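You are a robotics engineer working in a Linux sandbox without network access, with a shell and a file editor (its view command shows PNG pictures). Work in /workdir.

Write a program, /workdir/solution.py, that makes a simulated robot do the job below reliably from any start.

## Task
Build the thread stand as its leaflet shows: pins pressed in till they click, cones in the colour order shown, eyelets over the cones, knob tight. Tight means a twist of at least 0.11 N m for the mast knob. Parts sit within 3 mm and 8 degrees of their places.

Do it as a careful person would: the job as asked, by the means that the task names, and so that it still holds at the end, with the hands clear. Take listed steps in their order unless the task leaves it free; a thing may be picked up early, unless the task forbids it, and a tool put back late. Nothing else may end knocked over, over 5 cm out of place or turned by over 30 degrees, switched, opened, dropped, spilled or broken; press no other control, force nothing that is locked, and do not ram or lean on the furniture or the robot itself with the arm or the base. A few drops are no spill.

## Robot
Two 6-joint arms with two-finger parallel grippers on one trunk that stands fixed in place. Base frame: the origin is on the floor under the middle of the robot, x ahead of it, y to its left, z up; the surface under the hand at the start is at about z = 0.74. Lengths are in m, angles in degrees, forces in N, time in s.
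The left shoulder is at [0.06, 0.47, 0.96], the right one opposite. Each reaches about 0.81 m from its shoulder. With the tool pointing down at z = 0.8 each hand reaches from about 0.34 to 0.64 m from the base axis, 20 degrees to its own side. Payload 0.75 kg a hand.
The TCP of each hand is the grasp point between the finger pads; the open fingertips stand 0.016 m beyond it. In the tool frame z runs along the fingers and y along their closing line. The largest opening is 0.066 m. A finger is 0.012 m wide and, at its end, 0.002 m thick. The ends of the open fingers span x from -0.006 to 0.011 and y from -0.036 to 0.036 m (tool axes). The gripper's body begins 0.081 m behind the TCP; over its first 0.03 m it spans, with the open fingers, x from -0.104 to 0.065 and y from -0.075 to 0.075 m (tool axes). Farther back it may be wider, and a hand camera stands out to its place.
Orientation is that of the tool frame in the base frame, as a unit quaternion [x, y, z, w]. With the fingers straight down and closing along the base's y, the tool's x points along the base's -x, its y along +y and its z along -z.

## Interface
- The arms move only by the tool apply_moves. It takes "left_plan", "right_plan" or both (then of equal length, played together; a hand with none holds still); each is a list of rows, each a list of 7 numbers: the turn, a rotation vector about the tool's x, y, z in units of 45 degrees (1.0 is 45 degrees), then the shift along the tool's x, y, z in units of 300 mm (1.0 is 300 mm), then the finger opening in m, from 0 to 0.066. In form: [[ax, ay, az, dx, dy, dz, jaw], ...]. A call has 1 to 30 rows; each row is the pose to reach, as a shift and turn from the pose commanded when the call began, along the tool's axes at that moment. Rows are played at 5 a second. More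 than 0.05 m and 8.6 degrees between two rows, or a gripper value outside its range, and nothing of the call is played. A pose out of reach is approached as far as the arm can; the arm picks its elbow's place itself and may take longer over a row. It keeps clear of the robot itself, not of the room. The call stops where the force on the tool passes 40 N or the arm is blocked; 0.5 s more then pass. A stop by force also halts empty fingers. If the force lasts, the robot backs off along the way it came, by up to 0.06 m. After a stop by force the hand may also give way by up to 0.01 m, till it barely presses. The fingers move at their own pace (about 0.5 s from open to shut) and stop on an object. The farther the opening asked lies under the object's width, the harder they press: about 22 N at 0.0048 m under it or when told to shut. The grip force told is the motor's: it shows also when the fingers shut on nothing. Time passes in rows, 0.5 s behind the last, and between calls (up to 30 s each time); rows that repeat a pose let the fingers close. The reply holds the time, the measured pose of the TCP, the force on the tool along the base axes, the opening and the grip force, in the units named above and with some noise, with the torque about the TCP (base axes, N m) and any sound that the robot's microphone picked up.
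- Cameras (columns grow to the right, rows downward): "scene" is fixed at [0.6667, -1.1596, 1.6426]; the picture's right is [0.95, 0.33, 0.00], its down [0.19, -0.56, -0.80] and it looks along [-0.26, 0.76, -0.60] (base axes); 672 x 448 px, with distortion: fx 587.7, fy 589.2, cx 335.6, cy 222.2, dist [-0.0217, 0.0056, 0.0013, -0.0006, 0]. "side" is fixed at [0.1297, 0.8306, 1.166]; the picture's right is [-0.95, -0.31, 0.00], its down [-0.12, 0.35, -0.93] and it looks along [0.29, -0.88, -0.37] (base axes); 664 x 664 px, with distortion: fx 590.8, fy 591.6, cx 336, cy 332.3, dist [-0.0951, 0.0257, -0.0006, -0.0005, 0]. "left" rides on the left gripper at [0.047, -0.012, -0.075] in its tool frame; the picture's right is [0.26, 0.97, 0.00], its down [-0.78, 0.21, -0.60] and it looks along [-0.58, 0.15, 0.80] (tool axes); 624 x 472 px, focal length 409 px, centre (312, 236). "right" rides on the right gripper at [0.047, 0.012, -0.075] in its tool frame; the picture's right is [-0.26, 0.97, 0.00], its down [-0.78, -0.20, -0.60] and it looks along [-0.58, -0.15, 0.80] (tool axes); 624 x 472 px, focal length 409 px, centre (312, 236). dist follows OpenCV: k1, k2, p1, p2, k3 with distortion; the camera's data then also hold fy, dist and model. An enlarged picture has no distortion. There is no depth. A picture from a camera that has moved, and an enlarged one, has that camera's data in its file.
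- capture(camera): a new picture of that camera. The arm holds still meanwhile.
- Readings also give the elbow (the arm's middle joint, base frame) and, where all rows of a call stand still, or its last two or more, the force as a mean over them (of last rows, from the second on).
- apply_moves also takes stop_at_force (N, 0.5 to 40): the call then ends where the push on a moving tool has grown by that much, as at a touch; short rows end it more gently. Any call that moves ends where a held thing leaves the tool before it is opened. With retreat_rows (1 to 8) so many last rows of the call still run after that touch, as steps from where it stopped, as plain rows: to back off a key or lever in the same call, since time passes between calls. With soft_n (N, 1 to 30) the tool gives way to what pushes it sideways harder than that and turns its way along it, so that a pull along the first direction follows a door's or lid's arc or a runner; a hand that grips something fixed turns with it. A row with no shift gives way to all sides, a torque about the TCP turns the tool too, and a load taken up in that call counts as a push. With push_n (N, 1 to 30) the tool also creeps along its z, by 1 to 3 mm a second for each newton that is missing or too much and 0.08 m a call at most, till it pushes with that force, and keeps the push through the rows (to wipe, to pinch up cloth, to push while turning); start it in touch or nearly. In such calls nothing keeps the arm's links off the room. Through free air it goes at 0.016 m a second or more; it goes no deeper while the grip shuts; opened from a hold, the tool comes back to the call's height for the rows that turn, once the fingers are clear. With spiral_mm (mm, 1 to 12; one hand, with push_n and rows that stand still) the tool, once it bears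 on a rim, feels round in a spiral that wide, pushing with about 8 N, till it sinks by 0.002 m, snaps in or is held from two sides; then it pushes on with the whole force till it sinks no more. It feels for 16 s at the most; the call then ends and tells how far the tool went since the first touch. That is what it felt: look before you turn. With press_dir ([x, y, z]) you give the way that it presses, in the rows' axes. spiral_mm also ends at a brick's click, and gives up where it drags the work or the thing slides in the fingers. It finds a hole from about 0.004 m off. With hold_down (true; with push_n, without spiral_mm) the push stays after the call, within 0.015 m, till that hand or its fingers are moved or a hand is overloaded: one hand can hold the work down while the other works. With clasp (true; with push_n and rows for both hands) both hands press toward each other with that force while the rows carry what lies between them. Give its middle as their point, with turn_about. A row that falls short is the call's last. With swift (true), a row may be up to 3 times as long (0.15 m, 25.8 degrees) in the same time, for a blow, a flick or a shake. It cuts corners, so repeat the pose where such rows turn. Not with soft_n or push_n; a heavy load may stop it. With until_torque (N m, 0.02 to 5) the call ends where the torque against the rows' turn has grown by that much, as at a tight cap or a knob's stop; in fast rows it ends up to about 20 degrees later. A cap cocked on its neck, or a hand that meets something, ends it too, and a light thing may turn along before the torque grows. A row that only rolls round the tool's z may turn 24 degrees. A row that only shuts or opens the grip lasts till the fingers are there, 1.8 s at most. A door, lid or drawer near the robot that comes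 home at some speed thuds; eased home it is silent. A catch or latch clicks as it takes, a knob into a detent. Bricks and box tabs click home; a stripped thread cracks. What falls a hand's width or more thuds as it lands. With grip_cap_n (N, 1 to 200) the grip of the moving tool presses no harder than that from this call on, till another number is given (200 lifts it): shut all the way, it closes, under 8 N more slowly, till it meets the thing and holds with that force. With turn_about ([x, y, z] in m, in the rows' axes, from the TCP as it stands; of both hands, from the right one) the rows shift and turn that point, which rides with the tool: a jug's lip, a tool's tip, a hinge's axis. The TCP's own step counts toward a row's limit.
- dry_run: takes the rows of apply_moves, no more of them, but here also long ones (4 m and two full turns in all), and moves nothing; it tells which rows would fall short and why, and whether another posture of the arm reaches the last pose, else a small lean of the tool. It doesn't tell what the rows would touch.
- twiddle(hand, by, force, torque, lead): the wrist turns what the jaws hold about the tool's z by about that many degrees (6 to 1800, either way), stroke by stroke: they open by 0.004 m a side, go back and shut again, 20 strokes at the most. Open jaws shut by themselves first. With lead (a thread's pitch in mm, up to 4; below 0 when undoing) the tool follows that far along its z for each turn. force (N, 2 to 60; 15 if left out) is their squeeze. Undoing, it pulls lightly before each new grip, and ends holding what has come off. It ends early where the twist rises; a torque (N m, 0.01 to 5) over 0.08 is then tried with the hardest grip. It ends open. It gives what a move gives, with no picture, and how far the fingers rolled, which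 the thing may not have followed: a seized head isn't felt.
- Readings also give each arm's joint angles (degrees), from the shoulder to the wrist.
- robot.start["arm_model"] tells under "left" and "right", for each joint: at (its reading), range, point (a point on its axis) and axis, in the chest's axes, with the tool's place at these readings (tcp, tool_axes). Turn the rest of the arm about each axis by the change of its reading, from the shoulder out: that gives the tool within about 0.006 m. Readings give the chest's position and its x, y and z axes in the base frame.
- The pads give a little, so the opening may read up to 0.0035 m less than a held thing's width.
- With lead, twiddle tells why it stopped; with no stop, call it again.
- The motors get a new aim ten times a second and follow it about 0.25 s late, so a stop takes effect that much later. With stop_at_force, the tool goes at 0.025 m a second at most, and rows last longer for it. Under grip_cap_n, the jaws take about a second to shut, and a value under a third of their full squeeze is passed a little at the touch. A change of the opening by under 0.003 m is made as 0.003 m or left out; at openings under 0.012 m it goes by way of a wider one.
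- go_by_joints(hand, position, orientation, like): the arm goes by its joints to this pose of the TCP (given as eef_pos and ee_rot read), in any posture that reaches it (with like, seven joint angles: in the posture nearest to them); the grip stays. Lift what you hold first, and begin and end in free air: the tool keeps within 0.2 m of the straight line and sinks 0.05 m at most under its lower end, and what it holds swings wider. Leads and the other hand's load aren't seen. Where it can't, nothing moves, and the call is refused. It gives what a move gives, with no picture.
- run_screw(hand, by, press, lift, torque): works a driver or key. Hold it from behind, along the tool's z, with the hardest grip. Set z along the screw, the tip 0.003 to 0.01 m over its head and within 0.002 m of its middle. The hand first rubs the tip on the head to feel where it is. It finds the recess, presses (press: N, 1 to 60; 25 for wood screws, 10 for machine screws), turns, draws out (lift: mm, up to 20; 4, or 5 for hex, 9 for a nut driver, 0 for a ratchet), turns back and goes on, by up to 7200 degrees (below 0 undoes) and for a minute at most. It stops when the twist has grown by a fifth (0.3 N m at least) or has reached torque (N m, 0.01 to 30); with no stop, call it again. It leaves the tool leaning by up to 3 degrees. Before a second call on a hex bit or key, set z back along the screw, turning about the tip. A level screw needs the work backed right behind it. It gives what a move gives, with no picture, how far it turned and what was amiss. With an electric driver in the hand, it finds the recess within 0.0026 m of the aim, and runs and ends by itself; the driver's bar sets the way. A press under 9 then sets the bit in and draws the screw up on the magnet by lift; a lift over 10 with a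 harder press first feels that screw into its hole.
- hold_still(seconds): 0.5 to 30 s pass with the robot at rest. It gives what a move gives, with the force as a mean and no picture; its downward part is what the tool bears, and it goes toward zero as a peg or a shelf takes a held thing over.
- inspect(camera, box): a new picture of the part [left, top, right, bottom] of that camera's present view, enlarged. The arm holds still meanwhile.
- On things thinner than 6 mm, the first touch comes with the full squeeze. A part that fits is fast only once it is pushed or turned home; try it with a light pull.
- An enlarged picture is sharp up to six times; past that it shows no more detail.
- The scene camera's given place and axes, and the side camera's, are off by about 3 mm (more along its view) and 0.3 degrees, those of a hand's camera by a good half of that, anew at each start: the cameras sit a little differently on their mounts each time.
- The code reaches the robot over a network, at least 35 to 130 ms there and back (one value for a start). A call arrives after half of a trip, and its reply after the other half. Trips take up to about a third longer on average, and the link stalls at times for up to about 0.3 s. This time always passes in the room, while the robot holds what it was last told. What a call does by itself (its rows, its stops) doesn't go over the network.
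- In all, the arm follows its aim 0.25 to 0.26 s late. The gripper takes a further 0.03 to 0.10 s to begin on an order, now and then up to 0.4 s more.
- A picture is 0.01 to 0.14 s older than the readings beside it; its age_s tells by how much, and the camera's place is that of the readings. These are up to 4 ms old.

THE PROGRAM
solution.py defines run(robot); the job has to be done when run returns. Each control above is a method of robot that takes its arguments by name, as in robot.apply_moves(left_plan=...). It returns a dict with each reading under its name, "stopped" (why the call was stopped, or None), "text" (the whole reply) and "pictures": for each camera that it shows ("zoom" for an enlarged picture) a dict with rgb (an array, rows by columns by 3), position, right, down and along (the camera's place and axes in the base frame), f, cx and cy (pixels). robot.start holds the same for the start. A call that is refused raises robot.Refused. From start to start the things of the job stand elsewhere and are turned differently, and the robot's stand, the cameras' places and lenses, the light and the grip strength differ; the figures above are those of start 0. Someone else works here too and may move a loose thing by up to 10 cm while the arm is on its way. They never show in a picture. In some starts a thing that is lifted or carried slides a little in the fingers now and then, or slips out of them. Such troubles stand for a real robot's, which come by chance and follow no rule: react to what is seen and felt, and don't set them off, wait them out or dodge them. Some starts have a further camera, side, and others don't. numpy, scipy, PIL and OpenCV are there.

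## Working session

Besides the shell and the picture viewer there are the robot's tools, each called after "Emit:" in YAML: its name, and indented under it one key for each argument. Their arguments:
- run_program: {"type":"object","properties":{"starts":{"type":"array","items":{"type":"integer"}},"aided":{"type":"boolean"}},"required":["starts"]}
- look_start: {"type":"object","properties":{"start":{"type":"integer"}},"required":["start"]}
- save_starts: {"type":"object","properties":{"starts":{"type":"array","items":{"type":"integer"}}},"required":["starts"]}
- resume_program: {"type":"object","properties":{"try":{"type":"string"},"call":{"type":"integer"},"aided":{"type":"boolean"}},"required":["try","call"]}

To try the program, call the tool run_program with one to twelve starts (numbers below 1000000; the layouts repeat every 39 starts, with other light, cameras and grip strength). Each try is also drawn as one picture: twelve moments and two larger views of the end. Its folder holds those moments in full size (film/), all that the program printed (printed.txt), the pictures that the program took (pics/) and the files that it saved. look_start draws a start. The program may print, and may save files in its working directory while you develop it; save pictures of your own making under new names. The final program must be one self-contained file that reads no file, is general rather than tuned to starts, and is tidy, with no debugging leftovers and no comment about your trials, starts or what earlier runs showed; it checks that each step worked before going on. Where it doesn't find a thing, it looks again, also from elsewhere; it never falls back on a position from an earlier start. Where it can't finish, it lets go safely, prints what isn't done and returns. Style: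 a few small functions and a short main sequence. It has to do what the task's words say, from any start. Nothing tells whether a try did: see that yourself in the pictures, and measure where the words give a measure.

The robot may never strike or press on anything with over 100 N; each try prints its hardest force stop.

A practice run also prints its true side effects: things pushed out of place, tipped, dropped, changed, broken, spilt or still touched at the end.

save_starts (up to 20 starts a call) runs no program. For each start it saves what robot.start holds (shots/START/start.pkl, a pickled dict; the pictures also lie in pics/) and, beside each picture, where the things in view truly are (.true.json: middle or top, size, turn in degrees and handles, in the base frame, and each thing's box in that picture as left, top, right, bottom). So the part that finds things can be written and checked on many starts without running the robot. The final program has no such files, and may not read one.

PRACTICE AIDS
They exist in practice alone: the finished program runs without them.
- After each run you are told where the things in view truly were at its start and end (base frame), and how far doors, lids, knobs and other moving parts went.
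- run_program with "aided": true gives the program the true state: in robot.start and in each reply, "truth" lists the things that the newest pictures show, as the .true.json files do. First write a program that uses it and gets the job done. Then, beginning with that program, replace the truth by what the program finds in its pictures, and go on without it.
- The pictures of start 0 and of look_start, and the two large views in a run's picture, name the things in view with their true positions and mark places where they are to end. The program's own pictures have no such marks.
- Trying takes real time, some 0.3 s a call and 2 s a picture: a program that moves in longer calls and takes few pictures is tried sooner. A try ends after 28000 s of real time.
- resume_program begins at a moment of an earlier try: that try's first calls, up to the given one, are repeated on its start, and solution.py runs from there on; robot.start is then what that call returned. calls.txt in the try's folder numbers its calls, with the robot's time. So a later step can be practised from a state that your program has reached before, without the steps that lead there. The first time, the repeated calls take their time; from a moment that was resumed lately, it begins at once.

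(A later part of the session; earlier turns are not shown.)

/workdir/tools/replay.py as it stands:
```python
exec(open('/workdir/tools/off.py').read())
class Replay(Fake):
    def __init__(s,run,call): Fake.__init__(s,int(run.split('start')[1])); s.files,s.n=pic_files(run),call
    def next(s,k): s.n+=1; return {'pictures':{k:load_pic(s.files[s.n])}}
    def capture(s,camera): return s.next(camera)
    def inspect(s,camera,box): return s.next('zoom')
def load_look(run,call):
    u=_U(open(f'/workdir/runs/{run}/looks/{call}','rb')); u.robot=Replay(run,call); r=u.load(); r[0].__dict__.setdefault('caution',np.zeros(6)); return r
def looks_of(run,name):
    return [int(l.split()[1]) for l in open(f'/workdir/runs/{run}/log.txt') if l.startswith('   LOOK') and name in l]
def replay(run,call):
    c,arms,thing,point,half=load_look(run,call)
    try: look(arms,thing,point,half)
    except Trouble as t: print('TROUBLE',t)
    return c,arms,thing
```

```bash
cd /workdir && for n in 123 138; do echo "=== $n"; awk '/^STEP (7|5) felt/{p=1} p' runs/056_start$n/log.txt | grep -v "^   fit\|locate base" | awk -v n=$n 'n==123 && /^STEP 7/{q=1} n==138{q=1} q' | cut -c1-200 | head -75; done
```

```text
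=== 123
STEP 7 felt pad cpu 157 wall 1083
PLAN felt pad at [ 296. -170.  740.] left cost 1.1 tilt 33 off 0 goal [ 0.  0. 18.]
   LOOK 276 felt pad
   locate felt pad [0.88 0.9 ] [78. 80.] own [-2.1 -1.5 -0.4  0.3  0.1 -0.7]
482.4 l settle p [ 298.4 -168.1  772.7] err [ 2.5 -1.1  1.1] [-0.3 -0.   0.2] F [-5.3 10.4  2.3] M [-0.01, 0.0, 0.03] gap 0.066 0.0  
484.0 l settle p [ 295.4 -166.7  772. ] err [-0.5  0.3  0.4] [ 0.  -0.1 -0.4] F [-4.5  9.7  2.3] M [0.1, 0.03, -0.03] gap 0.066 0.1  
485.4 l lower 1.1 p [ 295.8 -167.1  760.2] err [-0.2 -0.   1.1] [0.1 0.3 0.3] F [-4.7 10.3  2.1] M [0.07, 0.04, -0.08] gap 0.066 0.0  
486.9 l gripped p [ 296.3 -168.6  761.7]  F [-3.01  6.85  2.7 ] M [0.0, -0.03, 0.06] gap 0.0535 7.2  
   watch right merit 2.65 az -173 el 12 dist 0.21
   LOOK 285 felt pad
   locate felt pad [0.76 0.   0.53 0.  ] [67. 69. 67. 70.] own [ 4.6  0.5  2.   3.9 -4.2 -2.3]
   locate felt pad [0.53 0.72 0.66 0.72] [67. 69. 67. 70.] own [ 3.4  0.2 -0.2 -1.  -0.  -0.1]
   locate felt pad [0.69 0.   0.67 0.  ] [67. 69. 67. 70.] own [ 4.8  0.7  1.9  3.8 -4.2 -2.2]
   locate felt pad [0.52 0.68 0.65 0.7 ] [67. 69. 67. 70.] own [ 3.4  0.1 -0.2 -1.2  0.1 -0.4]
   where felt pad [ 1.   6.2 96.5] lean [-0.5  0.2] yaw -119.2 sd [0.22 0.17 0.19] own [ 3.4  0.2 -0.2 -1.  -0.  -0.1]
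505.1 l settle p [443.9 165.  869.3] err [-1.5  1.  -2. ] [0.2 0.3 0.2] F [-0.5  0.9  0.2] M [0.05, -0.04, -0.01] gap 0.0517 3.1  
506.9 l settle p [444.8 163.2 872.5] err [-0.6 -0.8  1.1] [-0.1 -0.3 -0.2] F [ 0.4 -0.3  2. ] M [0.06, 0.04, -0.01] gap 0.0517 3.1  
509.6 l STOPPED p [445.7 163.6 871.5]  F [ 1.  -0.5 -0.1] M [0.01, 0.04, -0.01] gap 0.0411 0.3 stopped in row 6 (left hand): the held thing left the tool; the commanded pose is now the measured one {'
Trying again: the felt pad slipped out.
509.6 l MISHAP felt pad p [445.7 163.6 871.5]  F [ 1.  -0.5 -0.1] M [0.01, 0.04, -0.01] gap 0.0411 0.3 stopped in row 6 (left hand): the held thing left the tool; the commanded pose is now the measure
   believed [445. 163. 850.] text: time_s: 509.6 left_eef_pos: [0.4434, 0.1655, 0.8722] left_ee_rot: [0.829, 0.479, -0.258, 0.128] left_contact_force: [1.0, -0.5, -0.1] left_moment: [0.01, 0.04, -0.01
   truth []
STATE mishap1181 call 293
   locate rack [0.87 0.9  0.79 0.  ] [215. 158.  13.   0.] own [-12.  -41.1  -0.2  -0.1   0.1   2.7]
   adopt felt pad [(-1.0, [0, 0]), (-1.0, [0, 0]), (-1.0, [0, 0]), (-1.0, [0, 0]), (-1.0, [0, 0]), (-0.46, [-1, 0]), (-0.46, [-1, 0]), (-0.46, [-1, 1])]
   sightings [[0.291, 0.414, 0.077, 2.993], [0.253, 0.436, -0.013, 2.098], [0.231, 0.342, -0.032, -2.11], [0.207, 0.363, 0.001, 1.343], [0.204, 0.366, -0.021, 2.6], [0.204, 0.54, 0.101, 0.042], [0.201
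   sightings [[0.78, 0.443, -0.008, -1.166], [0.747, 0.444, 0.081, -2.663], [0.311, 0.485, 0.137, 0.217], [0.302, 0.472, 0.16, -2.086], [0.239, 0.415, 0.075, 2.654]]
   sightings []
   adopt felt pad [(-1.2, [485, 137]), (-1.29, [460, 150]), (-1.2, [415, 75]), (-0.6, [342, -32]), (-0.9, [363, 1]), (-0.9, [366, -21])]
   adopt felt pad [(-1.2, [485, 137]), (-1.17, [460, 150]), (-1.2, [415, 75]), (-0.6, [342, -32]), (-0.9, [363, 1]), (-0.9, [366, -21])]
   adopt felt pad [(-1.2, [485, 137]), (-1.2, [472, 160])]
   adopt felt pad [(-1.2, [485, 137]), (-1.2, [472, 160])]
   adopt felt pad [(-1.2, [415, 75])]
   adopt felt pad [(-1.2, [415, 75])]
   locate rack [0.99 0.97 0.99 0.94] [204. 187. 170. 117.] own [-11.4 -41.4  -0.2  -0.1   0.1   2.7]
   adopt felt pad [(-1.6, [0, 0]), (-1.6, [0, 0]), (-1.4, [0, 0]), (-1.4, [0, 0]), (-1.4, [0, 0]), (-0.84, [0, 0]), (-0.69, [-2, 0]), (-0.7, [-2, -1])]
   sightings [[0.233, 0.362, -0.006, -1.862], [0.23, 0.354, -0.026, 2.026], [0.212, 0.429, 0.084, 2.388], [0.2, 0.429, -0.002, 2.381], [0.145, 0.458, -0.013, 2.766], [0.14, 0.528, 0.159, -0.413], [0.1
   sightings [[0.798, 0.444, -0.007, -0.954], [0.77, 0.445, 0.078, 1.309], [0.22, 0.487, 0.167, -2.27], [0.219, 0.496, 0.133, -1.771], [0.208, 0.438, 0.118, 0.934], [0.177, 0.472, 0.109, -0.083]]
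   sightings []
   adopt felt pad [(-1.8, [362, -6]), (-2.1, [487, 167]), (-2.4, [496, 133]), (-2.1, [438, 118]), (-1.68, [525, 151]), (-2.7, [544, 101])]
   adopt felt pad [(-1.8, [362, -6]), (-2.1, [487, 167]), (-2.4, [496, 133]), (-2.1, [438, 118]), (-1.46, [528, 158]), (-2.7, [544, 101])]
   adopt felt pad [(-1.2, [362, -6])]
   adopt felt pad [(-1.2, [362, -6])]
   adopt felt pad [(-1.2, [487, 167]), (-1.2, [496, 133])]
   adopt felt pad [(-1.2, [487, 167]), (-1.2, [496, 133])]
   locate rack [0.94 0.84 0.91 0.87] [224. 215. 146.  62.] own [-11.5 -41.8  -0.3  -0.1   0.1   2.6]
   adopt felt pad [(-2.6, [0, 0]), (-2.6, [0, 0]), (-2.17, [1, -3]), (-2.4, [0, 0]), (-2.09, [1, -1]), (-2.12, [1, 0]), (-2.08, [1, 1]), (-1.38, [-1, 1])]
   sightings [[0.497, 0.191, -0.114, 3.521], [0.489, 0.191, -0.062, -2.698], [0.483, 0.191, -0.168, -2.751], [0.476, 0.191, -0.04, -2.719], [0.438, 0.194, 0.437, -2.706], [0.437, 0.191, 0.157, -2.689]
   sightings [[0.814, 0.445, -0.008, 2.508], [0.801, 0.446, 0.079, -0.97], [0.403, 0.441, 0.104, 1.371], [0.378, 0.473, 0.006, 0.38], [0.365, 0.446, 0.027, 1.222], [0.36, 0.474, -0.022, -0.495], [0.35
   sightings [[0.037, 0.789, 0.406, 1.18]]
   adopt felt pad [(-1.5, [191, -114]), (-1.2, [191, -62]), (-1.8, [191, -168]), (-3.6, [473, 6]), (-3.9, [446, 27]), (-3.6, [474, -22]), (-1.8, [789, 406])]
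   adopt felt pad [(-1.5, [191, -114]), (-1.2, [191, -62]), (-1.8, [191, -168]), (-3.6, [473, 6]), (-3.9, [446, 27]), (-3.6, [474, -22]), (-1.8, [789, 406])]
   adopt felt pad [(-1.2, [191, -114])]
   adopt felt pad [(-1.2, [191, -114])]
   adopt felt pad [(-1.2, [191, -62])]
   adopt felt pad [(-1.2, [191, -62])]
   locate rack [0.94 0.98 0.92 0.98] [211. 165. 153. 150.] own [-11.3 -41.5  -0.3  -0.1   0.1   2.6]
   adopt felt pad [(-3.2, [0, 0]), (-3.2, [0, 0]), (-3.0, [0, 0]), (-2.78, [2, -3]), (-2.74, [1, -1]), (-2.1, [-1, 0]), (-2.32, [-2, 0]), (-2.26, [0, 1])]
   sightings [[0.501, 0.193, -0.022, 0.107], [0.487, 0.193, -0.07, 0.054], [0.486, 0.192, -0.094, 0.115], [0.482, 0.192, -0.123, 0.118], [0.465, 0.192, -0.197, 0.18], [0.417, 0.195, 0.464, 0.145], [0.
   sightings [[0.803, 0.446, -0.007, 0.496], [0.786, 0.446, 0.079, 1.139], [0.303, 0.443, 0.029, 2.395], [0.243, 0.422, 0.061, 1.756], [0.215, 0.493, 0.131, -2.754]]
   sightings []
   adopt felt pad [(-1.8, [193, -22]), (-1.8, [193, -70]), (-2.7, [192, -94]), (-4.8, [443, 29]), (-4.8, [493, 131])]
   adopt felt pad [(-1.8, [193, -22]), (-1.8, [193, -70]), (-2.7, [192, -94]), (-4.8, [443, 29]), (-4.49, [496, 140])]
   adopt felt pad [(-1.2, [193, -22])]
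   adopt felt pad [(-1.2, [193, -22])]
   adopt felt pad [(-1.2, [193, -70]), (-1.2, [192, -94])]
   adopt felt pad [(-1.2, [193, -70]), (-1.2, [192, -94])]
   locate rack [0.95 0.92 0.   0.  ] [212.  13.   4.   0.] own [-11.2 -41.8  -0.3  -0.1   0.1   2.9]
   adopt felt pad [(-3.6, [0, 0]), (-3.6, [0, 0]), (-3.4, [0, 0]), (-3.4, [0, 0]), (-3.18, [1, -1]), (-3.19, [0, -1]), (-2.59, [0, 1]), (-2.16, [0, 1])]
   sightings [[0.772, 0.274, -0.286, 0.961], [0.661, 0.299, -0.498, 1.962], [0.58, 0.2, -0.044, 0.361], [0.569, 0.2, -0.011, 0.359], [0.564, 0.198, -0.13, 0.368], [0.557, 0.198, -0.187, 0.362], [0.556
   sightings [[0.833, 0.448, -0.005, 2.1], [0.813, 0.448, 0.078, 0.945], [0.317, 0.444, 0.028, -1.919], [0.27, 0.486, 0.143, -1.184]]
   sightings [[0.052, 0.58, -0.7, 1.769], [0.041, 0.79, 0.667, 2.139], [0.04, 0.787, 0.733, 2.203], [0.039, 0.777, -0.655, -1.092], [0.039, 0.788, 0.635, 2.133], [0.036, 0.788, 0.415, 2.167], [0.036, 
   adopt felt pad [(-1.8, [299, -498]), (-2.4, [200, -44]), (-2.1, [200, -11]), (-5.7, [444, 28]), (-5.06, [498, 152]), (-1.8, [580, -700]), (-3.3, [790, 667]), (-3.0, [787, 733])]
   adopt felt pad [(-1.8, [299, -498]), (-2.08, [185, -40]), (-2.1, [200, -11]), (-5.7, [444, 28]), (-5.03, [492, 153]), (-1.44, [575, -703]), (-3.3, [790, 667]), (-3.0, [787, 733])]
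   adopt felt pad [(-1.2, [299, -498])]
=== 138
STEP 5 felt pad cpu 132 wall 923
PLAN felt pad at [ 264. -104.  740.] left cost 0.5 tilt 24 off 0 goal [ 0.  0. 18.]
   LOOK 241 felt pad
   locate felt pad [0.79 0.85] [71. 71.] own [ 1.9  0.5 -0.2  0.2 -0.  -0.6]
377.2 l settle p [ 261.7 -104.9  774. ] err [-2.8 -2.3  1.9] [-0.4 -0.1 -0.1] F [-0.7 -1.5  1.8] M [0.07, 0.03, 0.06] gap 0.066 0.1  
379.0 l settle p [ 264.6 -102.4  772.5] err [0.1 0.2 0.4] [-0.1 -0.2  0.1] F [-0.2 -0.8  2.2] M [0.1, 0.05, 0.01] gap 0.066 0.0  
380.1 l lower 1.6 p [ 264.8 -103.1  761.2] err [ 0.3 -0.5  1.6] [-0.   0.3  0. ] F [-2.3  6.4  2.5] M [0.11, 0.03, 0.06] gap 0.066 0.0  
380.9 l lower 0.1 p [ 265.2 -102.4  759.7] err [0.7 0.2 0.1] [-0.  0.  0.] F [ 4.2 -8.7 -2.8] M [0.04, 0.06, 0.01] gap 0.066 0.1  
382.4 l gripped p [ 264.8 -102.3  759.9]  F [ 1.7  -3.84 -1.1 ] M [-0.04, -0.04, -0.03] gap 0.0516 2.9  
   watch right merit 2.75 az -103 el 18 dist 0.18
   LOOK 251 felt pad
   locate felt pad [0.88 0.65 0.74 0.66] [68. 68. 68. 68.] own [-4.6  0.4  3.4  0.1 -0.4  0.7]
   where felt pad [ 4.6 -4.9 96.9] lean [-0.3  0.3] yaw -64.7 sd [0.18 0.24 0.18] own [-4.6  0.4  3.4  0.1 -0.4  0.7]
397.6 l settle p [439.1  81.  869.9] err [ 1.   0.2 -1.6] [-0.1  0.3 -0.1] F [ 0.6 -0.3  1.5] M [0.07, 0.03, 0.03] gap 0.0462 4.6  
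398.7 l lower 4.2 p [439.9  80.5 864.7] err [ 1.7 -0.3  4.2] [-0.1 -0.4 -0.1] F [ 0.7 -0.4  4.6] M [0.07, 0.1, -0.08] gap 0.0461 4.4  
399.7 l lower 4.1 p [440.3  80.  864.6] err [ 2.1 -0.8  4.1] [-0.3 -0.4  0.4] F [0.7 0.5 4.5] M [0.05, 0.08, -0.06] gap 0.046 3.6  
400.7 l lower 3.8 p [439.9  80.1 864.3] err [ 1.7 -0.8  3.8] [-0.3 -0.4  0.4] F [ 0.6 -1.3  6.5] M [-0.11, -0.04, 0.06] gap 0.0462 4.1  
401.6 l lower 1.4 p [438.7  81.1 861.9] err [0.5 0.3 1.4] [-0.1 -0.2  0.3] F [ 1.9 -2.1  6.7] M [-0.02, 0.08, 0.05] gap 0.0461 4.2  
   LOOK 260 felt pad
   locate felt pad [0.72 0.72 0.79 0.8 ] [68. 70. 68. 69.] own [-6.6  0.2 -0.1  1.1 -9.6  0.7]
   where felt pad [ 0.9 -0.9 82.3] lean [-3.4  8.8] yaw -64.1 sd [0.15 0.21 0.17] own [-6.6  0.2 -0.1  1.1 -9.6  0.7]
   LOOK 265 felt pad
   locate felt pad [0.81 0.6  0.76 0.65] [67. 69. 67. 69.] own [ -7.    0.2  -1.2   1.4 -14.3   0.5]
   where felt pad [ 1.1  2.  98.1] lean [-1.8  4.3] yaw -63.5 sd [0.15 0.21 0.17] own [ -7.    0.2  -1.2   1.4 -14.3   0.5]
413.9 l settle p [439.2  78.7 868.6] err [-0.1 -0.3  1. ] [-0.  -0.1  0.1] F [ 0.3 -1.7  1.8] M [0.05, 0.08, 0.05] gap 0.0462 4.6  
415.3 l lower 6.0 p [440.4  77.6 862.6] err [ 1.2 -1.3  6. ] [-0.4 -0.4  0.2] F [-0.6 -0.5  6.1] M [0.05, 0.02, 0.05] gap 0.046 4.6  
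416.2 l lower 5.8 p [440.4  77.6 862.4] err [ 1.2 -1.3  5.8] [-0.4 -0.4  0.2] F [-1.1  0.2  6.5] M [0.03, 0.0, 0.05] gap 0.0461 4.2  
417.3 l lower 4.0 p [440.3  77.7 860.6] err [ 1.1 -1.3  4. ] [-0.6 -0.5 -0.1] F [ 1.7 -1.9  7.2] M [0.03, 0.02, 0.04] gap 0.046 4.1  
418.3 l lower 3.7 p [440.3  78.  860.3] err [ 1.1 -1.   3.7] [-0.2 -0.2  0. ] F [-5.9  4.8  6. ] M [-0.07, -0.03, -0.08] gap 0.0461 5.0  
   LOOK 274 felt pad
   locate felt pad [0.72 0.64 0.83 0.71] [65. 68. 65. 68.] own [ -7.3   0.7  -2.6  -0.4 -27.3   1.1]
   where felt pad [ 1.4 -0.6 82.2] lean [-7.7 10.9] yaw -64.4 sd [0.15 0.21 0.17] own [ -7.3   0.7  -2.6  -0.4 -27.3   1.1]
   LOOK 279 felt pad
   locate felt pad [0.83 0.6  0.8  0.57] [65. 67. 65. 67.] own [ -7.6   0.6  -3.3  -0.9 -30.6   1.7]
   where felt pad [-0.3  1.1 97.7] lean [-1.9  2.4] yaw -64.3 sd [0.15 0.26 0.17] own [ -7.6   0.6  -3.3  -0.9 -30.6   1.7]
431.8 l settle p [442.   75.5 866. ] err [ 0.3 -0.2 -0.1] [-0.1  0.   0.1] F [ 0.7 -2.6  2.7] M [0.01, 0.07, 0.05] gap 0.0462 4.7  
433.0 l lower 5.3 p [443.   75.  860.4] err [ 1.4 -0.7  5.3] [-0.1 -0.4 -0.1] F [ 3.9 -3.9  9.5] M [0.07, 0.05, 0.09] gap 0.0462 4.7  
434.0 l lower 1.5 p [442.   75.1 856.6] err [ 0.4 -0.6  1.5] [-0.2 -0.2 -0.1] F [ 5.4 -5.7  8.2] M [0.02, 0.1, -0.08] gap 0.0461 4.3  
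   LOOK 286 felt pad
   locate felt pad [0.8  0.47 0.76 0.61] [63. 66. 63. 66.] own [ -6.5   0.7  -6.7  -1.  -37.7  -0.3]
   locate felt pad [0.   0.79 0.   0.74] [63. 66. 63. 66.] own [ -6.3   0.3  -8.8  -2.3 -31.7   1.3]
   locate felt pad [0.79 0.57 0.78 0.5 ] [63. 66. 63. 66.] own [ -6.7   0.4  -7.   -0.8 -37.8   0.7]
   locate felt pad [0.   0.68 0.   0.7 ] [63. 66. 63. 66.] own [ -6.2   0.4  -9.5  -0.6 -30.1   0. ]
   where felt pad [ 0.4  0.3 82.3] lean [-3.4  6.7] yaw -62.1 sd [0.14 0.25 0.17] own [ -6.5   0.7  -6.7  -1.  -37.7  -0.3]
   LOOK 291 felt pad
   locate felt pad [0.79 0.5  0.77 0.46] [63. 65. 63. 65.] own [ -6.3   0.7  -7.4  -0.9 -41.   -0.2]
   locate felt pad [0.45 0.78 0.   0.78] [63. 65. 63. 65.] own [ -5.7  -0.1  -9.8  -1.5 -35.2  -0.1]
   locate felt pad [0.77 0.52 0.8  0.5 ] [63. 65. 63. 65.] own [ -6.4   0.3  -7.5  -0.8 -41.1  -0.2]
   locate felt pad [0.48 0.74 0.43 0.76] [63. 65. 63. 65.] own [ -5.8  -0.1  -9.6  -2.4 -35.7   0.4]
   where felt pad [ 0.3  5.2 94.9] lean [-1.7  3.3] yaw -63.7 sd [0.17 0.23 0.17] own [ -6.3   0.7  -7.4  -0.9 -41.   -0.2]
452.5 l settle p [437.5  85.2 865.2] err [-5.2 12.5  3.4] [-0.2 -0.2  0.8] F [1.2 0.9 3.6] M [-0.58, -0.09, -0.04] gap 0.0462 4.7  
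454.3 l settle p [439.3  84.5 869.8] err [-3.5 11.8  8.1] [-0.6 -1.   1. ] F [-1.5  3.6 12.7] M [-1.53, -0.45, 0.13] gap 0.0462 5.1  
456.3 l settle p [436.4  84.8 856.2] err [-6.4 12.1 -5.6] [0.2 0.2 0.3] F [1.4 1.9 6.9] M [-1.05, -0.21, 0.12] gap 0.0461 3.9  
458.1 l settle p [436.   84.9 857.5] err [-6.8 12.3 -4.2] [0.3 0.3 0.6] F [1.  3.8 6.9] M [-1.47, -0.32, 0.24] gap 0.0462 4.4  
Trying again: the left hand does not get to its place.
458.1 l MISHAP felt pad p [436.   84.9 857.5]  F [1.  3.8 6.9] M [-1.47, -0.32, 0.24] gap 0.0462 4.4  
   believed [436.  87. 846.] text: time_s: 458.1 left_eef_pos: [0.4381, 0.0895, 0.8596] left_ee_rot: [0.481, 0.86, 0.101, -0.136] left_contact_force: [1.0, 3.8, 6.9] left_moment: [-1.47, -0.32, 0.24] 
   truth []
STATE mishap1423 call 300
459.4 l ease 35.5 p [430.8  83.  867. ] err [ -5.2  -1.9 -35.5] [ 0.1  0.3 -1. ] F [ 1.5 -0.4 -2.9] M [-0.07, 0.07, 0.15] gap 0.0462 4.1  
460.8 l ease 19.0 p [426.1  80.4 883.5] err [ -9.9  -4.5 -19. ] [-0.4 -0.2 -1.4] F [-3.2  3.2  0.8] M [-0.05, -0.03, -0.09] gap 0.0462 5.0  
463.0 l ease 16.1 p [421.2  81.5 886.4] err [-14.7  -3.4 -16.1] [ 0.4  0.7 -1.9] F [-2.1  2.5  1.9] M [-0.05, -0.08, -0.03] gap 0.0462 4.4  
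465.0 l ease 12.3 p [419.6  82.2 890.2] err [-16.4  -2.7 -12.3] [ 0.7  0.8 -1.6] F [-2.9  2.4  1.4] M [-0.09, 0.01, -0.05] gap 0.0462 4.5  
466.8 l ease 21.0 p [419.3  84.1 881.5] err [-16.7  -0.8 -21. ] [ 1.5  1.6 -1.9] F [ 3.2 -3.6 -2.4] M [0.03, 0.02, -0.03] gap 0.0462 4.6  
470.7 l ease 23.7 p [424.5  80.2 878.8] err [-11.5  -4.7 -23.7] [ 0.2  0.3 -1.6] F [ 0.7 -1.3  0.5] M [-0.32, -0.09, 0.08] gap 0.0462 4.4  
473.9 l ease 17.6 p [423.8  80.7 884.9] err [-12.1  -4.3 -17.6] [-0.2  0.1 -1.7] F [ 5.2 -4.8 -1.6] M [-0.01, 0.09, -0.01] gap 0.0462 4.8  
476.3 l ease 21.8 p [420.7  81.2 880.7] err [-15.3  -3.7 -21.8] [ 0.8  1.  -2. ] F [ 0.9 -1.5  0.6] M [-0.29, -0.07, -0.09] gap 0.0462 4.0  
479.2 l ease 31.2 p [421.4  81.  871.3] err [-14.6  -4.  -31.2] [ 1.   1.3 -1.9] F [ 0.4 -1.  -0.6] M [-0.21, -0.13, -0.06] gap 0.0462 4.5  
482.8 l ease 19.8 p [424.6  79.5 882.7] err [-11.4  -5.4 -19.8] [-0.  -0.1 -1.7] F [-1.1  0.2 -0.4] M [-0.08, -0.06, 0.04] gap 0.0462 4.1  
484.1 l ease 21.7 p [421.8  80.9 880.8] err [-14.2  -4.  -21.7] [ 0.5  0.8 -1.7] F [ 1.3 -1.8 -0.4] M [-0.28, -0.13, -0.06] gap 0.0462 4.6  
487.1 l ease 24.6 p [423.   79.7 877.9] err [-12.9  -5.2 -24.6] [ 0.2  0.5 -1.7] F [ 1.2 -1.7  2. ] M [-0.53, -0.21, -0.03] gap 0.0462 5.0  
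490.5 l ease 18.1 p [422.7  80.5 884.4] err [-13.3  -4.4 -18.1] [ 0.2  0.4 -1.8] F [-0.9  0.2  0. ] M [-0.04, -0.1, 0.01] gap 0.0462 4.4  
491.8 l ease 23.2 p [420.7  82.1 879.3] err [-15.2  -2.9 -23.2] [ 1.2  0.9 -1.5] F [ 2.  -3.4 -2.5] M [0.04, 0.03, -0.07] gap 0.0462 4.6  
495.8 l ease 22.8 p [422.8  79.6 879.7] err [-13.1  -5.3 -22.8] [ 0.2  0.5 -2. ] F [-1.7  0.8  0.9] M [-0.35, -0.1, -0.04] gap 0.0462 4.2  
499.1 l ease 15.8 p [424.5  79.6 886.7] err [-11.5  -5.3 -15.8] [-0.4 -0.1 -1.7] F [ 1.4 -3.9 -1.5] M [-0.05, -0.02, 0.09] gap 0.0462 4.1  
```

View /workdir/runs/056_start127/film.png

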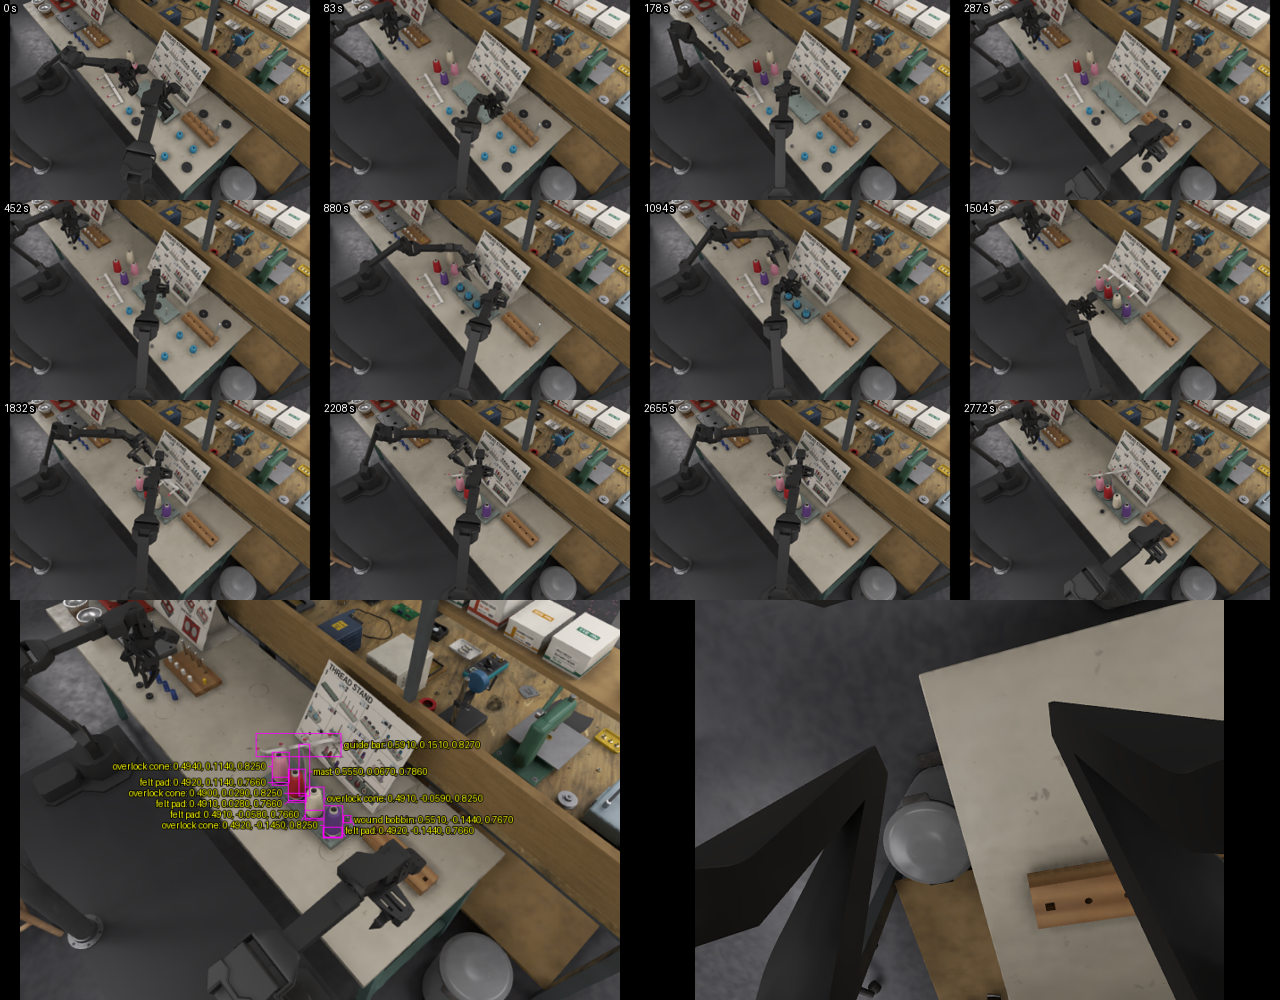

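```bash
cd /workdir && awk '/^STEP 14/{p=1} p' runs/056_start127/log.txt | grep -v "^   fit\|locate base\|locate rack" | awk '/^STEP (15|19|20)/{q=1} /^STEP (16)/{q=0} q' | cut -c1-210 | head -120; grep "^STEP" runs/056_start127/log.txt | tr '\n' ';'
```

```text
STEP 15 red cone cpu 315 wall 2983
PLAN red cone at [469. 356. 740.] left cost 0.7 tilt 24 off 0 goal [ 0.  0. 26.]
   LOOK 731 red cone
   locate red cone [0.76 0.71] [125. 126.] own [ 2.7  0.5 -0.1  0.1  0.1 -1.1]
1178.8 l settle p [469.3 355.5 844.3] err [-0.3  0.5  0.5] [-0.1 -0.2 -0.4] F [ 1.9 -1.1  2. ] M [-0.01, 0.09, 0.0] gap 0.061 0.0  
1180.2 l lower 0.9 p [468.2 355.8 832.1] err [-1.4  0.8  0.9] [0.2 0.4 0.3] F [-3.8  1.6  0.5] M [-0.03, 0.1, 0.01] gap 0.061 0.2  
1181.7 l gripped p [469.  355.5 831.7]  F [-5.15  2.46  1.12] M [-0.04, 0.02, -0.08] gap 0.0469 12.8  
   watch right merit 2.88 az -165 el -7 dist 0.19
   LOOK 739 red cone
   locate red cone [0.84 0.73 0.83 0.98] [ 62. 123.  23.  57.] own [-0.9 -1.4  0.7  1.1  0.3 -0.7]
   where red cone [ 0.6 -2.7 89. ] lean [1.3 0.5] yaw -47.2 sd [0.19 0.14 0.25] own [-0.9 -1.4  0.7  1.1  0.3 -0.7]
1201.3 l settle p [486.   28.6 938.1] err [ 1.4 -0.  -3.7] [0.1 0.  0. ] F [ 0.7 -2.1  1.7] M [0.09, 0.08, 0.05] gap 0.0469 13.1  
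1203.1 l settle p [485.7  28.4 944.5] err [ 1.1 -0.2  2.7] [-0.2 -0.1  0. ] F [ 1.5 -1.5  0.8] M [0.04, 0.11, 0.05] gap 0.0469 12.5  
1204.5 l lower 4.1 p [485.5  28.9 934.9] err [0.9 0.3 4.1] [-0.   0.   0.1] F [ 1.  -2.3  1.6] M [0.09, 0.03, -0.05] gap 0.0469 12.7  
1205.5 l lower -1.6 p [484.4  29.6 929.2] err [-0.2  1.  -1.6] [0.  0.1 0.1] F [ 3.3 -2.4 -0.2] M [0.03, 0.08, 0.06] gap 0.0469 12.9  
   LOOK 747 red cone
   locate red cone [0.8  0.71 0.83 0.88] [ 84. 118.  36.  53.] own [ 0.5 -1.1  0.3  1.   0.4 -0.9]
   where red cone [-0.8  2.3 66.8] lean [ 0.2 -0.1] yaw -47.7 sd [0.18 0.14 0.23] own [ 0.5 -1.1  0.3  1.   0.4 -0.9]
1211.9 l lower 53.5 p [485.5  28.2 918.5] err [ 0.4  0.7 53.5] [0.  0.1 0.1] F [ 0.5 -0.3  2. ] M [0.06, 0.09, 0.03] gap 0.0469 13.0  
1213.3 l lower 43.0 p [485.6  27.9 908. ] err [ 0.5  0.4 43. ] [-0.  -0.1  0.1] F [ 1.5 -1.1  0.9] M [0.05, 0.11, 0.08] gap 0.0469 12.7  
1214.7 l lower 32.5 p [485.9  28.  897.5] err [ 0.8  0.5 32.5] [ 0.1 -0.   0.1] F [ 0.9 -0.2  1.3] M [0.07, 0.07, -0.06] gap 0.0469 12.8  
1216.0 l lower 21.9 p [485.7  27.4 886.9] err [ 0.6 -0.1 21.9] [ 0.2 -0.   0.1] F [ 2.1 -0.1  1.7] M [0.08, 0.08, -0.04] gap 0.0469 13.0  
1217.4 l lower 11.7 p [485.   27.7 876.7] err [-0.1  0.2 11.7] [0.1 0.  0.1] F [ 0.1 -2.3  0.9] M [0.09, 0.06, 0.04] gap 0.0469 13.1  
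1218.6 l lower 0.8 p [484.9  27.8 865.8] err [-0.3  0.3  0.8] [0.1 0.1 0.1] F [ 0.6 -1.4  2. ] M [0.09, 0.06, 0.04] gap 0.0469 13.2  
   LOOK 759 red cone
   locate red cone [0.78 0.85 0.71 0.78] [102. 125.  71. 126.] own [-0.3  0.3 -1.7  0.1  0.2 -0.4]
   where red cone [-0.3  0.3 -1.7] lean [ 0.2 -0.1] yaw -0.4 sd [0.18 0.14 0.17] own [-0.3  0.3 -1.7  0.1  0.2 -0.4]
STATE s15 call 765
STEP 19 guide bar cpu 382 wall 3308
PLAN guide bar at [359. 248. 740.] left cost 3.1 tilt 48 off 31 goal [  0.   0. 200.]
   LOOK 887 guide bar
   locate guide bar [0.84 0.77] [196. 193.] own [ 0.8 -3.4 -0.2 -0.1  0.1 -0.1]
1457.9 l settle p [360.2 274.6 769.3] err [-4.3 -2.  -1.1] [-0.1  0.3 -0.2] F [-2.8  0.   2.4] M [-0.04, 0.09, -0.03] gap 0.0338 0.0  
1459.5 l settle p [364.6 275.4 770.1] err [ 0.  -1.1 -0.4] [-0.5  0.  -0.5] F [-3.   0.2  2.1] M [-0.04, 0.09, -0.03] gap 0.0338 0.0  
1460.8 l lower 0.0 p [364.9 276.1 758. ] err [ 0.4 -0.4  0. ] [-0.2 -0.  -0.3] F [-4.8  1.7  7.8] M [-0.08, 0.06, -0.07] gap 0.0331 0.1  
1461.8 l gripped p [367.2 275.9 757.9]  F [-2.69  0.84  5.88] M [0.0, 0.1, 0.05] gap 0.017 33.1  
   watch right merit 2.55 az -153 el 22 dist 0.21
   LOOK 896 guide bar
   locate mast [0.58 0.   0.46 0.  ] [88. 54. 58. 21.] own [-0.1 -0.3  0.  -0.2  0.6  0. ]
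   locate mast [0.52 0.64 0.51 0.  ] [88. 54. 58. 21.] own [-0.1 -0.3  0.1 -0.3  0.6  0.8]
   locate mast [0.51 0.61 0.57 0.  ] [88. 54. 58. 21.] own [-1.4  1.   0.3 -0.2  1.2  1.1]
   locate mast [0.54 0.57 0.57 0.  ] [88. 54. 58. 21.] own [-1.1  1.   0.2 -0.3  1.2  0.5]
   locate guide bar [0.79 0.71 0.66 0.79] [204. 106. 220.  86.] own [ 0.1 -1.  -1.5  0.5  0.2  0. ]
   where guide bar [-1.9  3.  35.3] lean [-0.2 -0.3] yaw -0.9 sd [0.19 0.19 0.33] own [ 0.1 -1.  -1.5  0.5  0.2  0. ]
1477.7 l settle p [546.4  13.8 988.2] err [ 0.3  0.2 -0.3] [0.4 0.  0. ] F [13.7 -9.   1.2] M [0.11, 0.07, -0.05] gap 0.017 32.6  
1479.4 l lower -1.7 p [544.8  12.8 975.8] err [-1.3 -0.9 -1.7] [-0.3  0.1 -0.3] F [13.3 -8.5  0.3] M [0.14, 0.08, 0.01] gap 0.017 32.8  
   LOOK 902 guide bar
   locate mast [0.58 0.56 0.63 0.  ] [71. 31. 52.  0.] own [-0.1 -0.3  0.1  0.   0.5  0.8]
   locate mast [0.61 0.63 0.65 0.  ] [71. 31. 52.  0.] own [-0.1 -0.3  0.1  0.   0.6  4.5]
   locate mast [0.57 0.58 0.62 0.  ] [71. 31. 52.  0.] own [-1.5 -1.8  0.2 -0.5  1.2  2.2]
   locate mast [0.53 0.61 0.63 0.  ] [71. 31. 52.  0.] own [-0.3 -1.8  0.2 -0.6  1.   4.6]
   locate guide bar [0.74 0.73 0.84 0.87] [206. 101. 141.  79.] own [ 0.1 -1.  -1.3  0.8  0.1 -0.3]
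   where guide bar [-0.6 -0.2 13.6] lean [0.8 0.4] yaw -4.0 sd [0.2  0.18 0.28] own [ 0.1 -1.  -1.3  0.8  0.1 -0.3]
1485.6 l lower -0.5 p [543.9  13.1 963.3] err [ 0.6 -0.2 -0.5] [-0.1 -0.2 -0.2] F [12.  -6.6 -0.6] M [0.01, 0.11, -0.04] gap 0.017 32.9  
   LOOK 909 guide bar
   locate guide bar [0.83 0.79 0.54 0.83] [239. 180. 126. 100.] own [ 1.   0.3 -1.9 -0.4  0.1 -1.4]
   where guide bar [ 1.   0.3 -1.9] lean [0.2 0.4] yaw -1.4 sd [0.15 0.18 0.27] own [ 1.   0.3 -1.9 -0.4  0.1 -1.4]
STATE s19 call 915
STEP 20 knob cpu 390 wall 3379
PLAN knob at [391. -29. 741.] right cost 0.6 tilt 41 off 0 goal [  0.   0. 218.]
   LOOK 916 knob
   locate knob [0.77 0.72] [68. 68.] own [-4.5 -1.1  0.6  0.   0.1  0.6]
1507.8 r settle p [382.4 -27.5 775.7] err [-2.4  0.4  1.6] [ 0.2  0.  -0.1] F [-1.5 -5.8  3.1] M [-0.08, 0.05, -0.01] gap 0.0416 0.1  
1509.4 r settle p [385.5 -28.8 771.7] err [ 0.8 -0.9 -2.3] [-0.2  0.3  0.2] F [-2.4 -6.8  2.1] M [-0.07, 0.03, 0.01] gap 0.0416 0.1  
1510.6 r lower -0.5 p [385.5 -28.3 761.1] err [ 0.8 -0.4 -0.5] [-0.2  0.2  0.3] F [-2.4 -6.1  3.3] M [-0.1, 0.01, -0.03] gap 0.0416 0.0  
1512.5 r gripped p [385.9 -26.4 760.8]  F [-1.59 -4.62  2.2 ] M [0.0, 0.05, -0.04] gap 0.0235 12.3  
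   watch left merit 1.76 az 101 el 13 dist 0.20
   LOOK 925 knob
   locate mast [0.74 0.79 0.56 0.77 0.46 0.81 0.44 0.7 ] [ 39. 289.  39. 150.  39. 219.  39. 151.] own [-0.2 -0.3  0.   0.2  0.3  4.7]
   locate knob [0.74 0.   0.71 0.47] [53. 47. 53. 48.] own [ 0.8  0.5  1.6 -2.1 -4.9  1.8]
   locate knob [0.52 0.82 0.52 0.75] [53. 47. 53. 48.] own [ 0.6  0.3  0.1 -0.   1.7 -0. ]
   locate knob [0.83 0.   0.77 0.  ] [53. 47. 53. 48.] own [ 1.2  0.1  1.9 -3.2 -5.5  2.6]
   locate knob [0.   0.78 0.52 0.72] [53. 47. 53. 48.] own [ 0.6  0.4  0.2 -0.3  1.6  0.2]
   where knob [ 1.3 -0.7 18. ] lean [1.3 0.8] yaw 37.0 sd [0.16 0.18 0.18] own [ 0.6  0.3  0.1 -0.   1.7 -0. ]
1529.8 r settle p [538.3 -20.5 991.1] err [-1.8  0.3 -1.5] [-0.2  0.   0.2] F [1.9 0.2 2.1] M [-0.08, 0.09, 0.05] gap 0.0235 12.0  
1531.6 r settle p [540.3 -22.1 992.1] err [ 0.1 -1.3 -0.5] [ 0.1 -0.1 -0. ] F [ 0.9 -0.4  1.7] M [-0.08, 0.05, 0.05] gap 0.0235 12.7  
1533.4 r settle p [541.1 -19.1 992.8] err [0.9 1.7 0.3] [-0.1  0.1 -0. ] F [ 1.8 -0.3  2.1] M [-0.09, 0.11, 0.06] gap 0.0235 12.7  
1535.1 r settle p [541.3 -21.  988.9] err [ 1.1 -0.2 -3.7] [-0.4  0.2 -0. ] F [3.7 0.8 2.3] M [-0.1, 0.07, 0.03] gap 0.0235 12.9  
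1536.3 r lower 4.0 p [541.1 -20.4 988.6] err [0.9 0.4 4. ] [ 0.2 -0.2 -0. ] F [7.7 7.5 2. ] M [-0.11, -0.01, 0.06] gap 0.0235 12.8  
1537.3 r lower 3.6 p [542.  -20.  988.2] err [1.8 0.8 3.6] [ 0.6 -0.7 -0.2] F [5.1 4.3 7.8] M [-0.04, 0.06, 0.02] gap 0.0235 12.1  
1538.3 r lower 3.5 p [540.6 -20.1 988.1] err [0.5 0.7 3.5] [ 0.5 -0.6  0.1] F [3.7 4.5 9. ] M [0.06, -0.06, -0.03] gap 0.0235 12.4  
   LOOK 936 knob
   locate mast [0.55 0.84 0.69 0.76 0.55 0.75 0.62 0.6 ] [ 30. 221.  37. 177.  30. 160.  33. 169.] own [-0.2 -0.3  0.  -0.4  0.3  5. ]
   locate mast [0.61 0.86 0.72 0.7  0.65 0.78 0.64 0.61] [ 30. 221.  37. 177.  30. 160.  33. 169.] own [-0.2 -0.3  0.  -0.6  0.2  4.9]
   locate knob [0.43 0.82 0.   0.72] [52. 50. 52. 50.] own [-2.3  0.8  0.5  0.   1.7 -0.1]
   locate knob [0.4  0.8  0.52 0.77] [52. 50. 52. 50.] own [-1.9  0.8 -0.7  0.   1.4  0.1]
   locate knob [0.67 0.   0.65 0.  ] [52. 50. 52. 50.] own [-0.9  0.   1.1 -4.5 -7.2  3.1]
   locate knob [0.49 0.82 0.51 0.77] [52. 50. 52. 50.] own [-1.9  0.8 -0.6 -0.1  1.5  0.2]
   where knob [ 1.  -0.4  7.3] lean [-0.8 -1.4] yaw 35.9 sd [0.16 0.17 0.18] own [-1.9  0.8 -0.7  0.   1.4  0.1]
   LOOK 941 knob
   locate mast [0.   0.44 0.   0.   0.   0.   0.   0.  ] [ 39. 261.  43. 183.  39. 195.  39. 151.] own [-0.2 -0.3  0.  -0.7  0.3  4.9]
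   locate mast [0.   0.43 0.   0.   0.   0.43 0.   0.45] [ 39. 261.  43. 183.  39. 195.  39. 151.] own [-0.2 -0.3  0.  -0.6  0.3  4.9]
   locate mast [0.49 0.   0.   0.41 0.   0.   0.   0.69] [ 39. 261.  43. 183.  39. 195.  39. 151.] own [-5.4  0.2 -0.4 -0.3 -2.8  0.8]
   locate mast [0.   0.   0.   0.48 0.   0.42 0.   0.46] [ 39. 261.  43. 183.  39. 195.  39. 151.] own [-5.5 -4.5 -0.4 -0.6  2.   3.9]
   locate knob [0.69 0.   0.68 0.  ] [49. 48. 49. 47.] own [-1.1  0.7  1.3 -3.8 -6.6  2. ]
   locate knob [0.45 0.76 0.53 0.65] [49. 48. 49. 47.] own [-2.1  0.3 -0.5  0.5  1.7  0. ]
   locate knob [0.75 0.   0.58 0.  ] [49. 48. 49. 47.] own [-1.2  0.7  1.3 -4.4 -6.6  2.9]
   locate knob [0.49 0.73 0.6  0.74] [49. 48. 49. 47.] own [-2.1  0.2 -0.5  0.5  1.7  0.1]
   where knob [-2.7 -0.9 14.9] lean [0.1 0.7] yaw 36.0 sd [0.3  0.38 0.19] own [-2.1  0.3 -0.5  0.5  1.7  0. ]
1554.4 r settle p [ 543.4  -18.5 1000.1] err [3.6 0.6 9.8] [ 1.1 -1.3 -0.2] F [-1.1 -1.2  6.5] M [0.09, -0.11, -0.01] gap 0.0235 12.8  
1556.2 r settle p [ 540.   -18.  1000.1] err [0.2 1.1 9.8] [ 0.4 -0.7  0.2] F [3.5 1.  9.4] M [-0.1, 0.01, 0.04] gap 0.0235 12.7  
1557.5 r lower 17.2 p [541.  -17.5 999.5] err [ 1.3  1.5 17.2] [ 1.2 -1.2 -0.2] F [ 0.8  1.8 10.4] M [0.06, -0.17, 0.04] gap 0.0235 12.6  
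1558.9 r lower 16.1 p [538.6 -18.4 998.4] err [-1.2  0.6 16.1] [ 0.9 -0.8  0.2] F [ 2.1  1.9 11.7] M [0.06, -0.15, -0.06] gap 0.0237 12.9  
1560.3 r lower 15.8 p [539.9 -18.  998.1] err [ 0.1  1.1 15.8] [ 0.8 -0.7  0. ] F [-3.5 -4.8 10.2] M [-0.01, -0.14, 0.06] gap 0.0235 12.9  
   LOOK 950 knob
   locate mast [0. 0. 0. 0. 0. 0. 0. 0.] [ 40. 278.  40. 158.  40. 219.  40. 144.] own [-0.2 -0.3  0.  -0.6  0.3  5. ]
   locate mast [0. 0. 0. 0. 0. 0. 0. 0.] [ 40. 278.  40. 158.  40. 219.  40. 144.] own [-0.2 -0.3  0.  -0.6  0.3  5. ]
   locate mast [0.47 0.   0.48 0.   0.   0.54 0.41 0.  ] [ 40. 278.  40. 158.  40. 219.  40. 144.] own [-2.6 -5.7  0.1  1.5 -2.2  4.2]
   locate mast [0.   0.   0.   0.   0.   0.42 0.   0.  ] [ 40. 278.  40. 158.  40. 219.  40. 144.] own [ 7.7  9.3  0.8 -1.5 -0.4  4.3]
Trying again: the mast has moved.
1560.3 r MISHAP knob p [539.9 -18.  998.1]  F [-3.5 -4.8 10.2] M [-0.01, -0.14, 0.06] gap 0.0235 12.9  
   believed [545. -13. 979.] text: time_s: 1560.3 left_eef_pos: [0.5512, 0.096, 1.0197] left_ee_rot: [0.488, 0.713, -0.323, 0.386] left_contact_force: [-1.3, 1.5, 1.0] left_moment: [0.01, -0.02, 0.04] left_fing
   truth []
STATE mishap3155 call 955
1568.9 r ease 41.6 p [ 536.9  -19.9 1001.5] err [ -3.   -1.9 -41.6] [-0.9  1.2  0.2] F [-2.3 -1.9 -5.1] M [0.06, -0.1, -0.01] gap 0.0235 12.3  
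1570.0 r ease 34.8 p [ 538.1  -18.9 1008.3] err [ -1.8  -1.  -34.8] [-0.3  0.9 -0.2] F [-1.   0.8 -3.1] M [-0.11, 0.09, -0.04] gap 0.0235 13.3  
1571.2 r ease 29.0 p [ 537.3  -19.6 1014.1] err [ -2.6  -1.6 -29. ] [-0.7  1.1  0.1] F [-4.6 -2.2 -4.5] M [0.08, -0.08, -0.05] gap 0.0235 13.4  
1572.4 r ease 24.7 p [ 536.7  -19.9 1018.4] err [ -3.2  -1.9 -24.7] [-0.9  1.2  0.1] F [-1.4 -1.2 -3.4] M [-0.1, 0.05, 0.03] gap 0.0235 12.3  
1573.6 r ease 14.5 p [ 538.5  -19.1 1028.6] err [ -1.4  -1.2 -14.5] [-0.3  0.6 -0.2] F [-6.2 -6.1 -3.4] M [0.03, -0.06, 0.02] gap 0.0235 12.5  
1575.0 r ease 14.9 p [ 538.1  -19.1 1028.3] err [ -1.8  -1.1 -14.9] [-1.2  1.6 -0. ] F [-4.9 -4.4 -2.5] M [-0.07, 0.09, 0.03] gap 0.0235 12.1  
STEP 1 pin cpu 76 wall 491;STEP 2 pin cpu 86 wall 598;STEP 3 pin cpu 98 wall 694;STEP 4 pin cpu 112 wall 801;STEP 5 felt pad cpu 119 wall 873;STEP 6 felt pad cpu 129 wall 944;STEP 7 felt pad cpu 144 wall 1044;STEP 8 felt pad cpu 157 wall 1150;STEP 9 cone holder cpu 170 wall 1244;STEP 10 cone holder cpu 185 wall 1349;STEP 11 cone holder cpu 199 wall 1462;STEP 12 cone holder cpu 216 wall 1625;STEP 13 bobbin cpu 228 wall 1745;STEP 14 mast cpu 245 wall 1841;STEP 15 red cone cpu 315 wall 2983;STEP 16 cream cone cpu 331 wall 3057;STEP 17 pink cone cpu 346 wall 3133;STEP 18 purple cone cpu 358 wall 3200;STEP 19 guide bar cpu 382 wall 3308;STEP 20 knob cpu 390 wall 3379;
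```

```bash
cd /workdir && cat tools/pv.py; python tools/pv.py 056_start127 937 939 940 942 944 945 951 953 954
```

```text
exec(open('/workdir/tools/replay.py').read())
import sys
run=sys.argv[1]; calls=[int(a) for a in sys.argv[2:]]
f=pic_files(run); ims=[]
for c in calls:
    im=cv2.imread(f[c]); im=cv2.convertScaleAbs((im/255.)**.7*255); cv2.putText(im,f'{c} {f[c].split("_")[-1]}',(4,25),0,.8,(0,255,255),2); ims.append(cv2.resize(im,(468,354)))
while len(ims)%4: ims.append(0*ims[0])
cv2.imwrite('/workdir/view/a.png',np.vstack([np.hstack(ims[k:k+4]) for k in range(0,len(ims),4)]))
```

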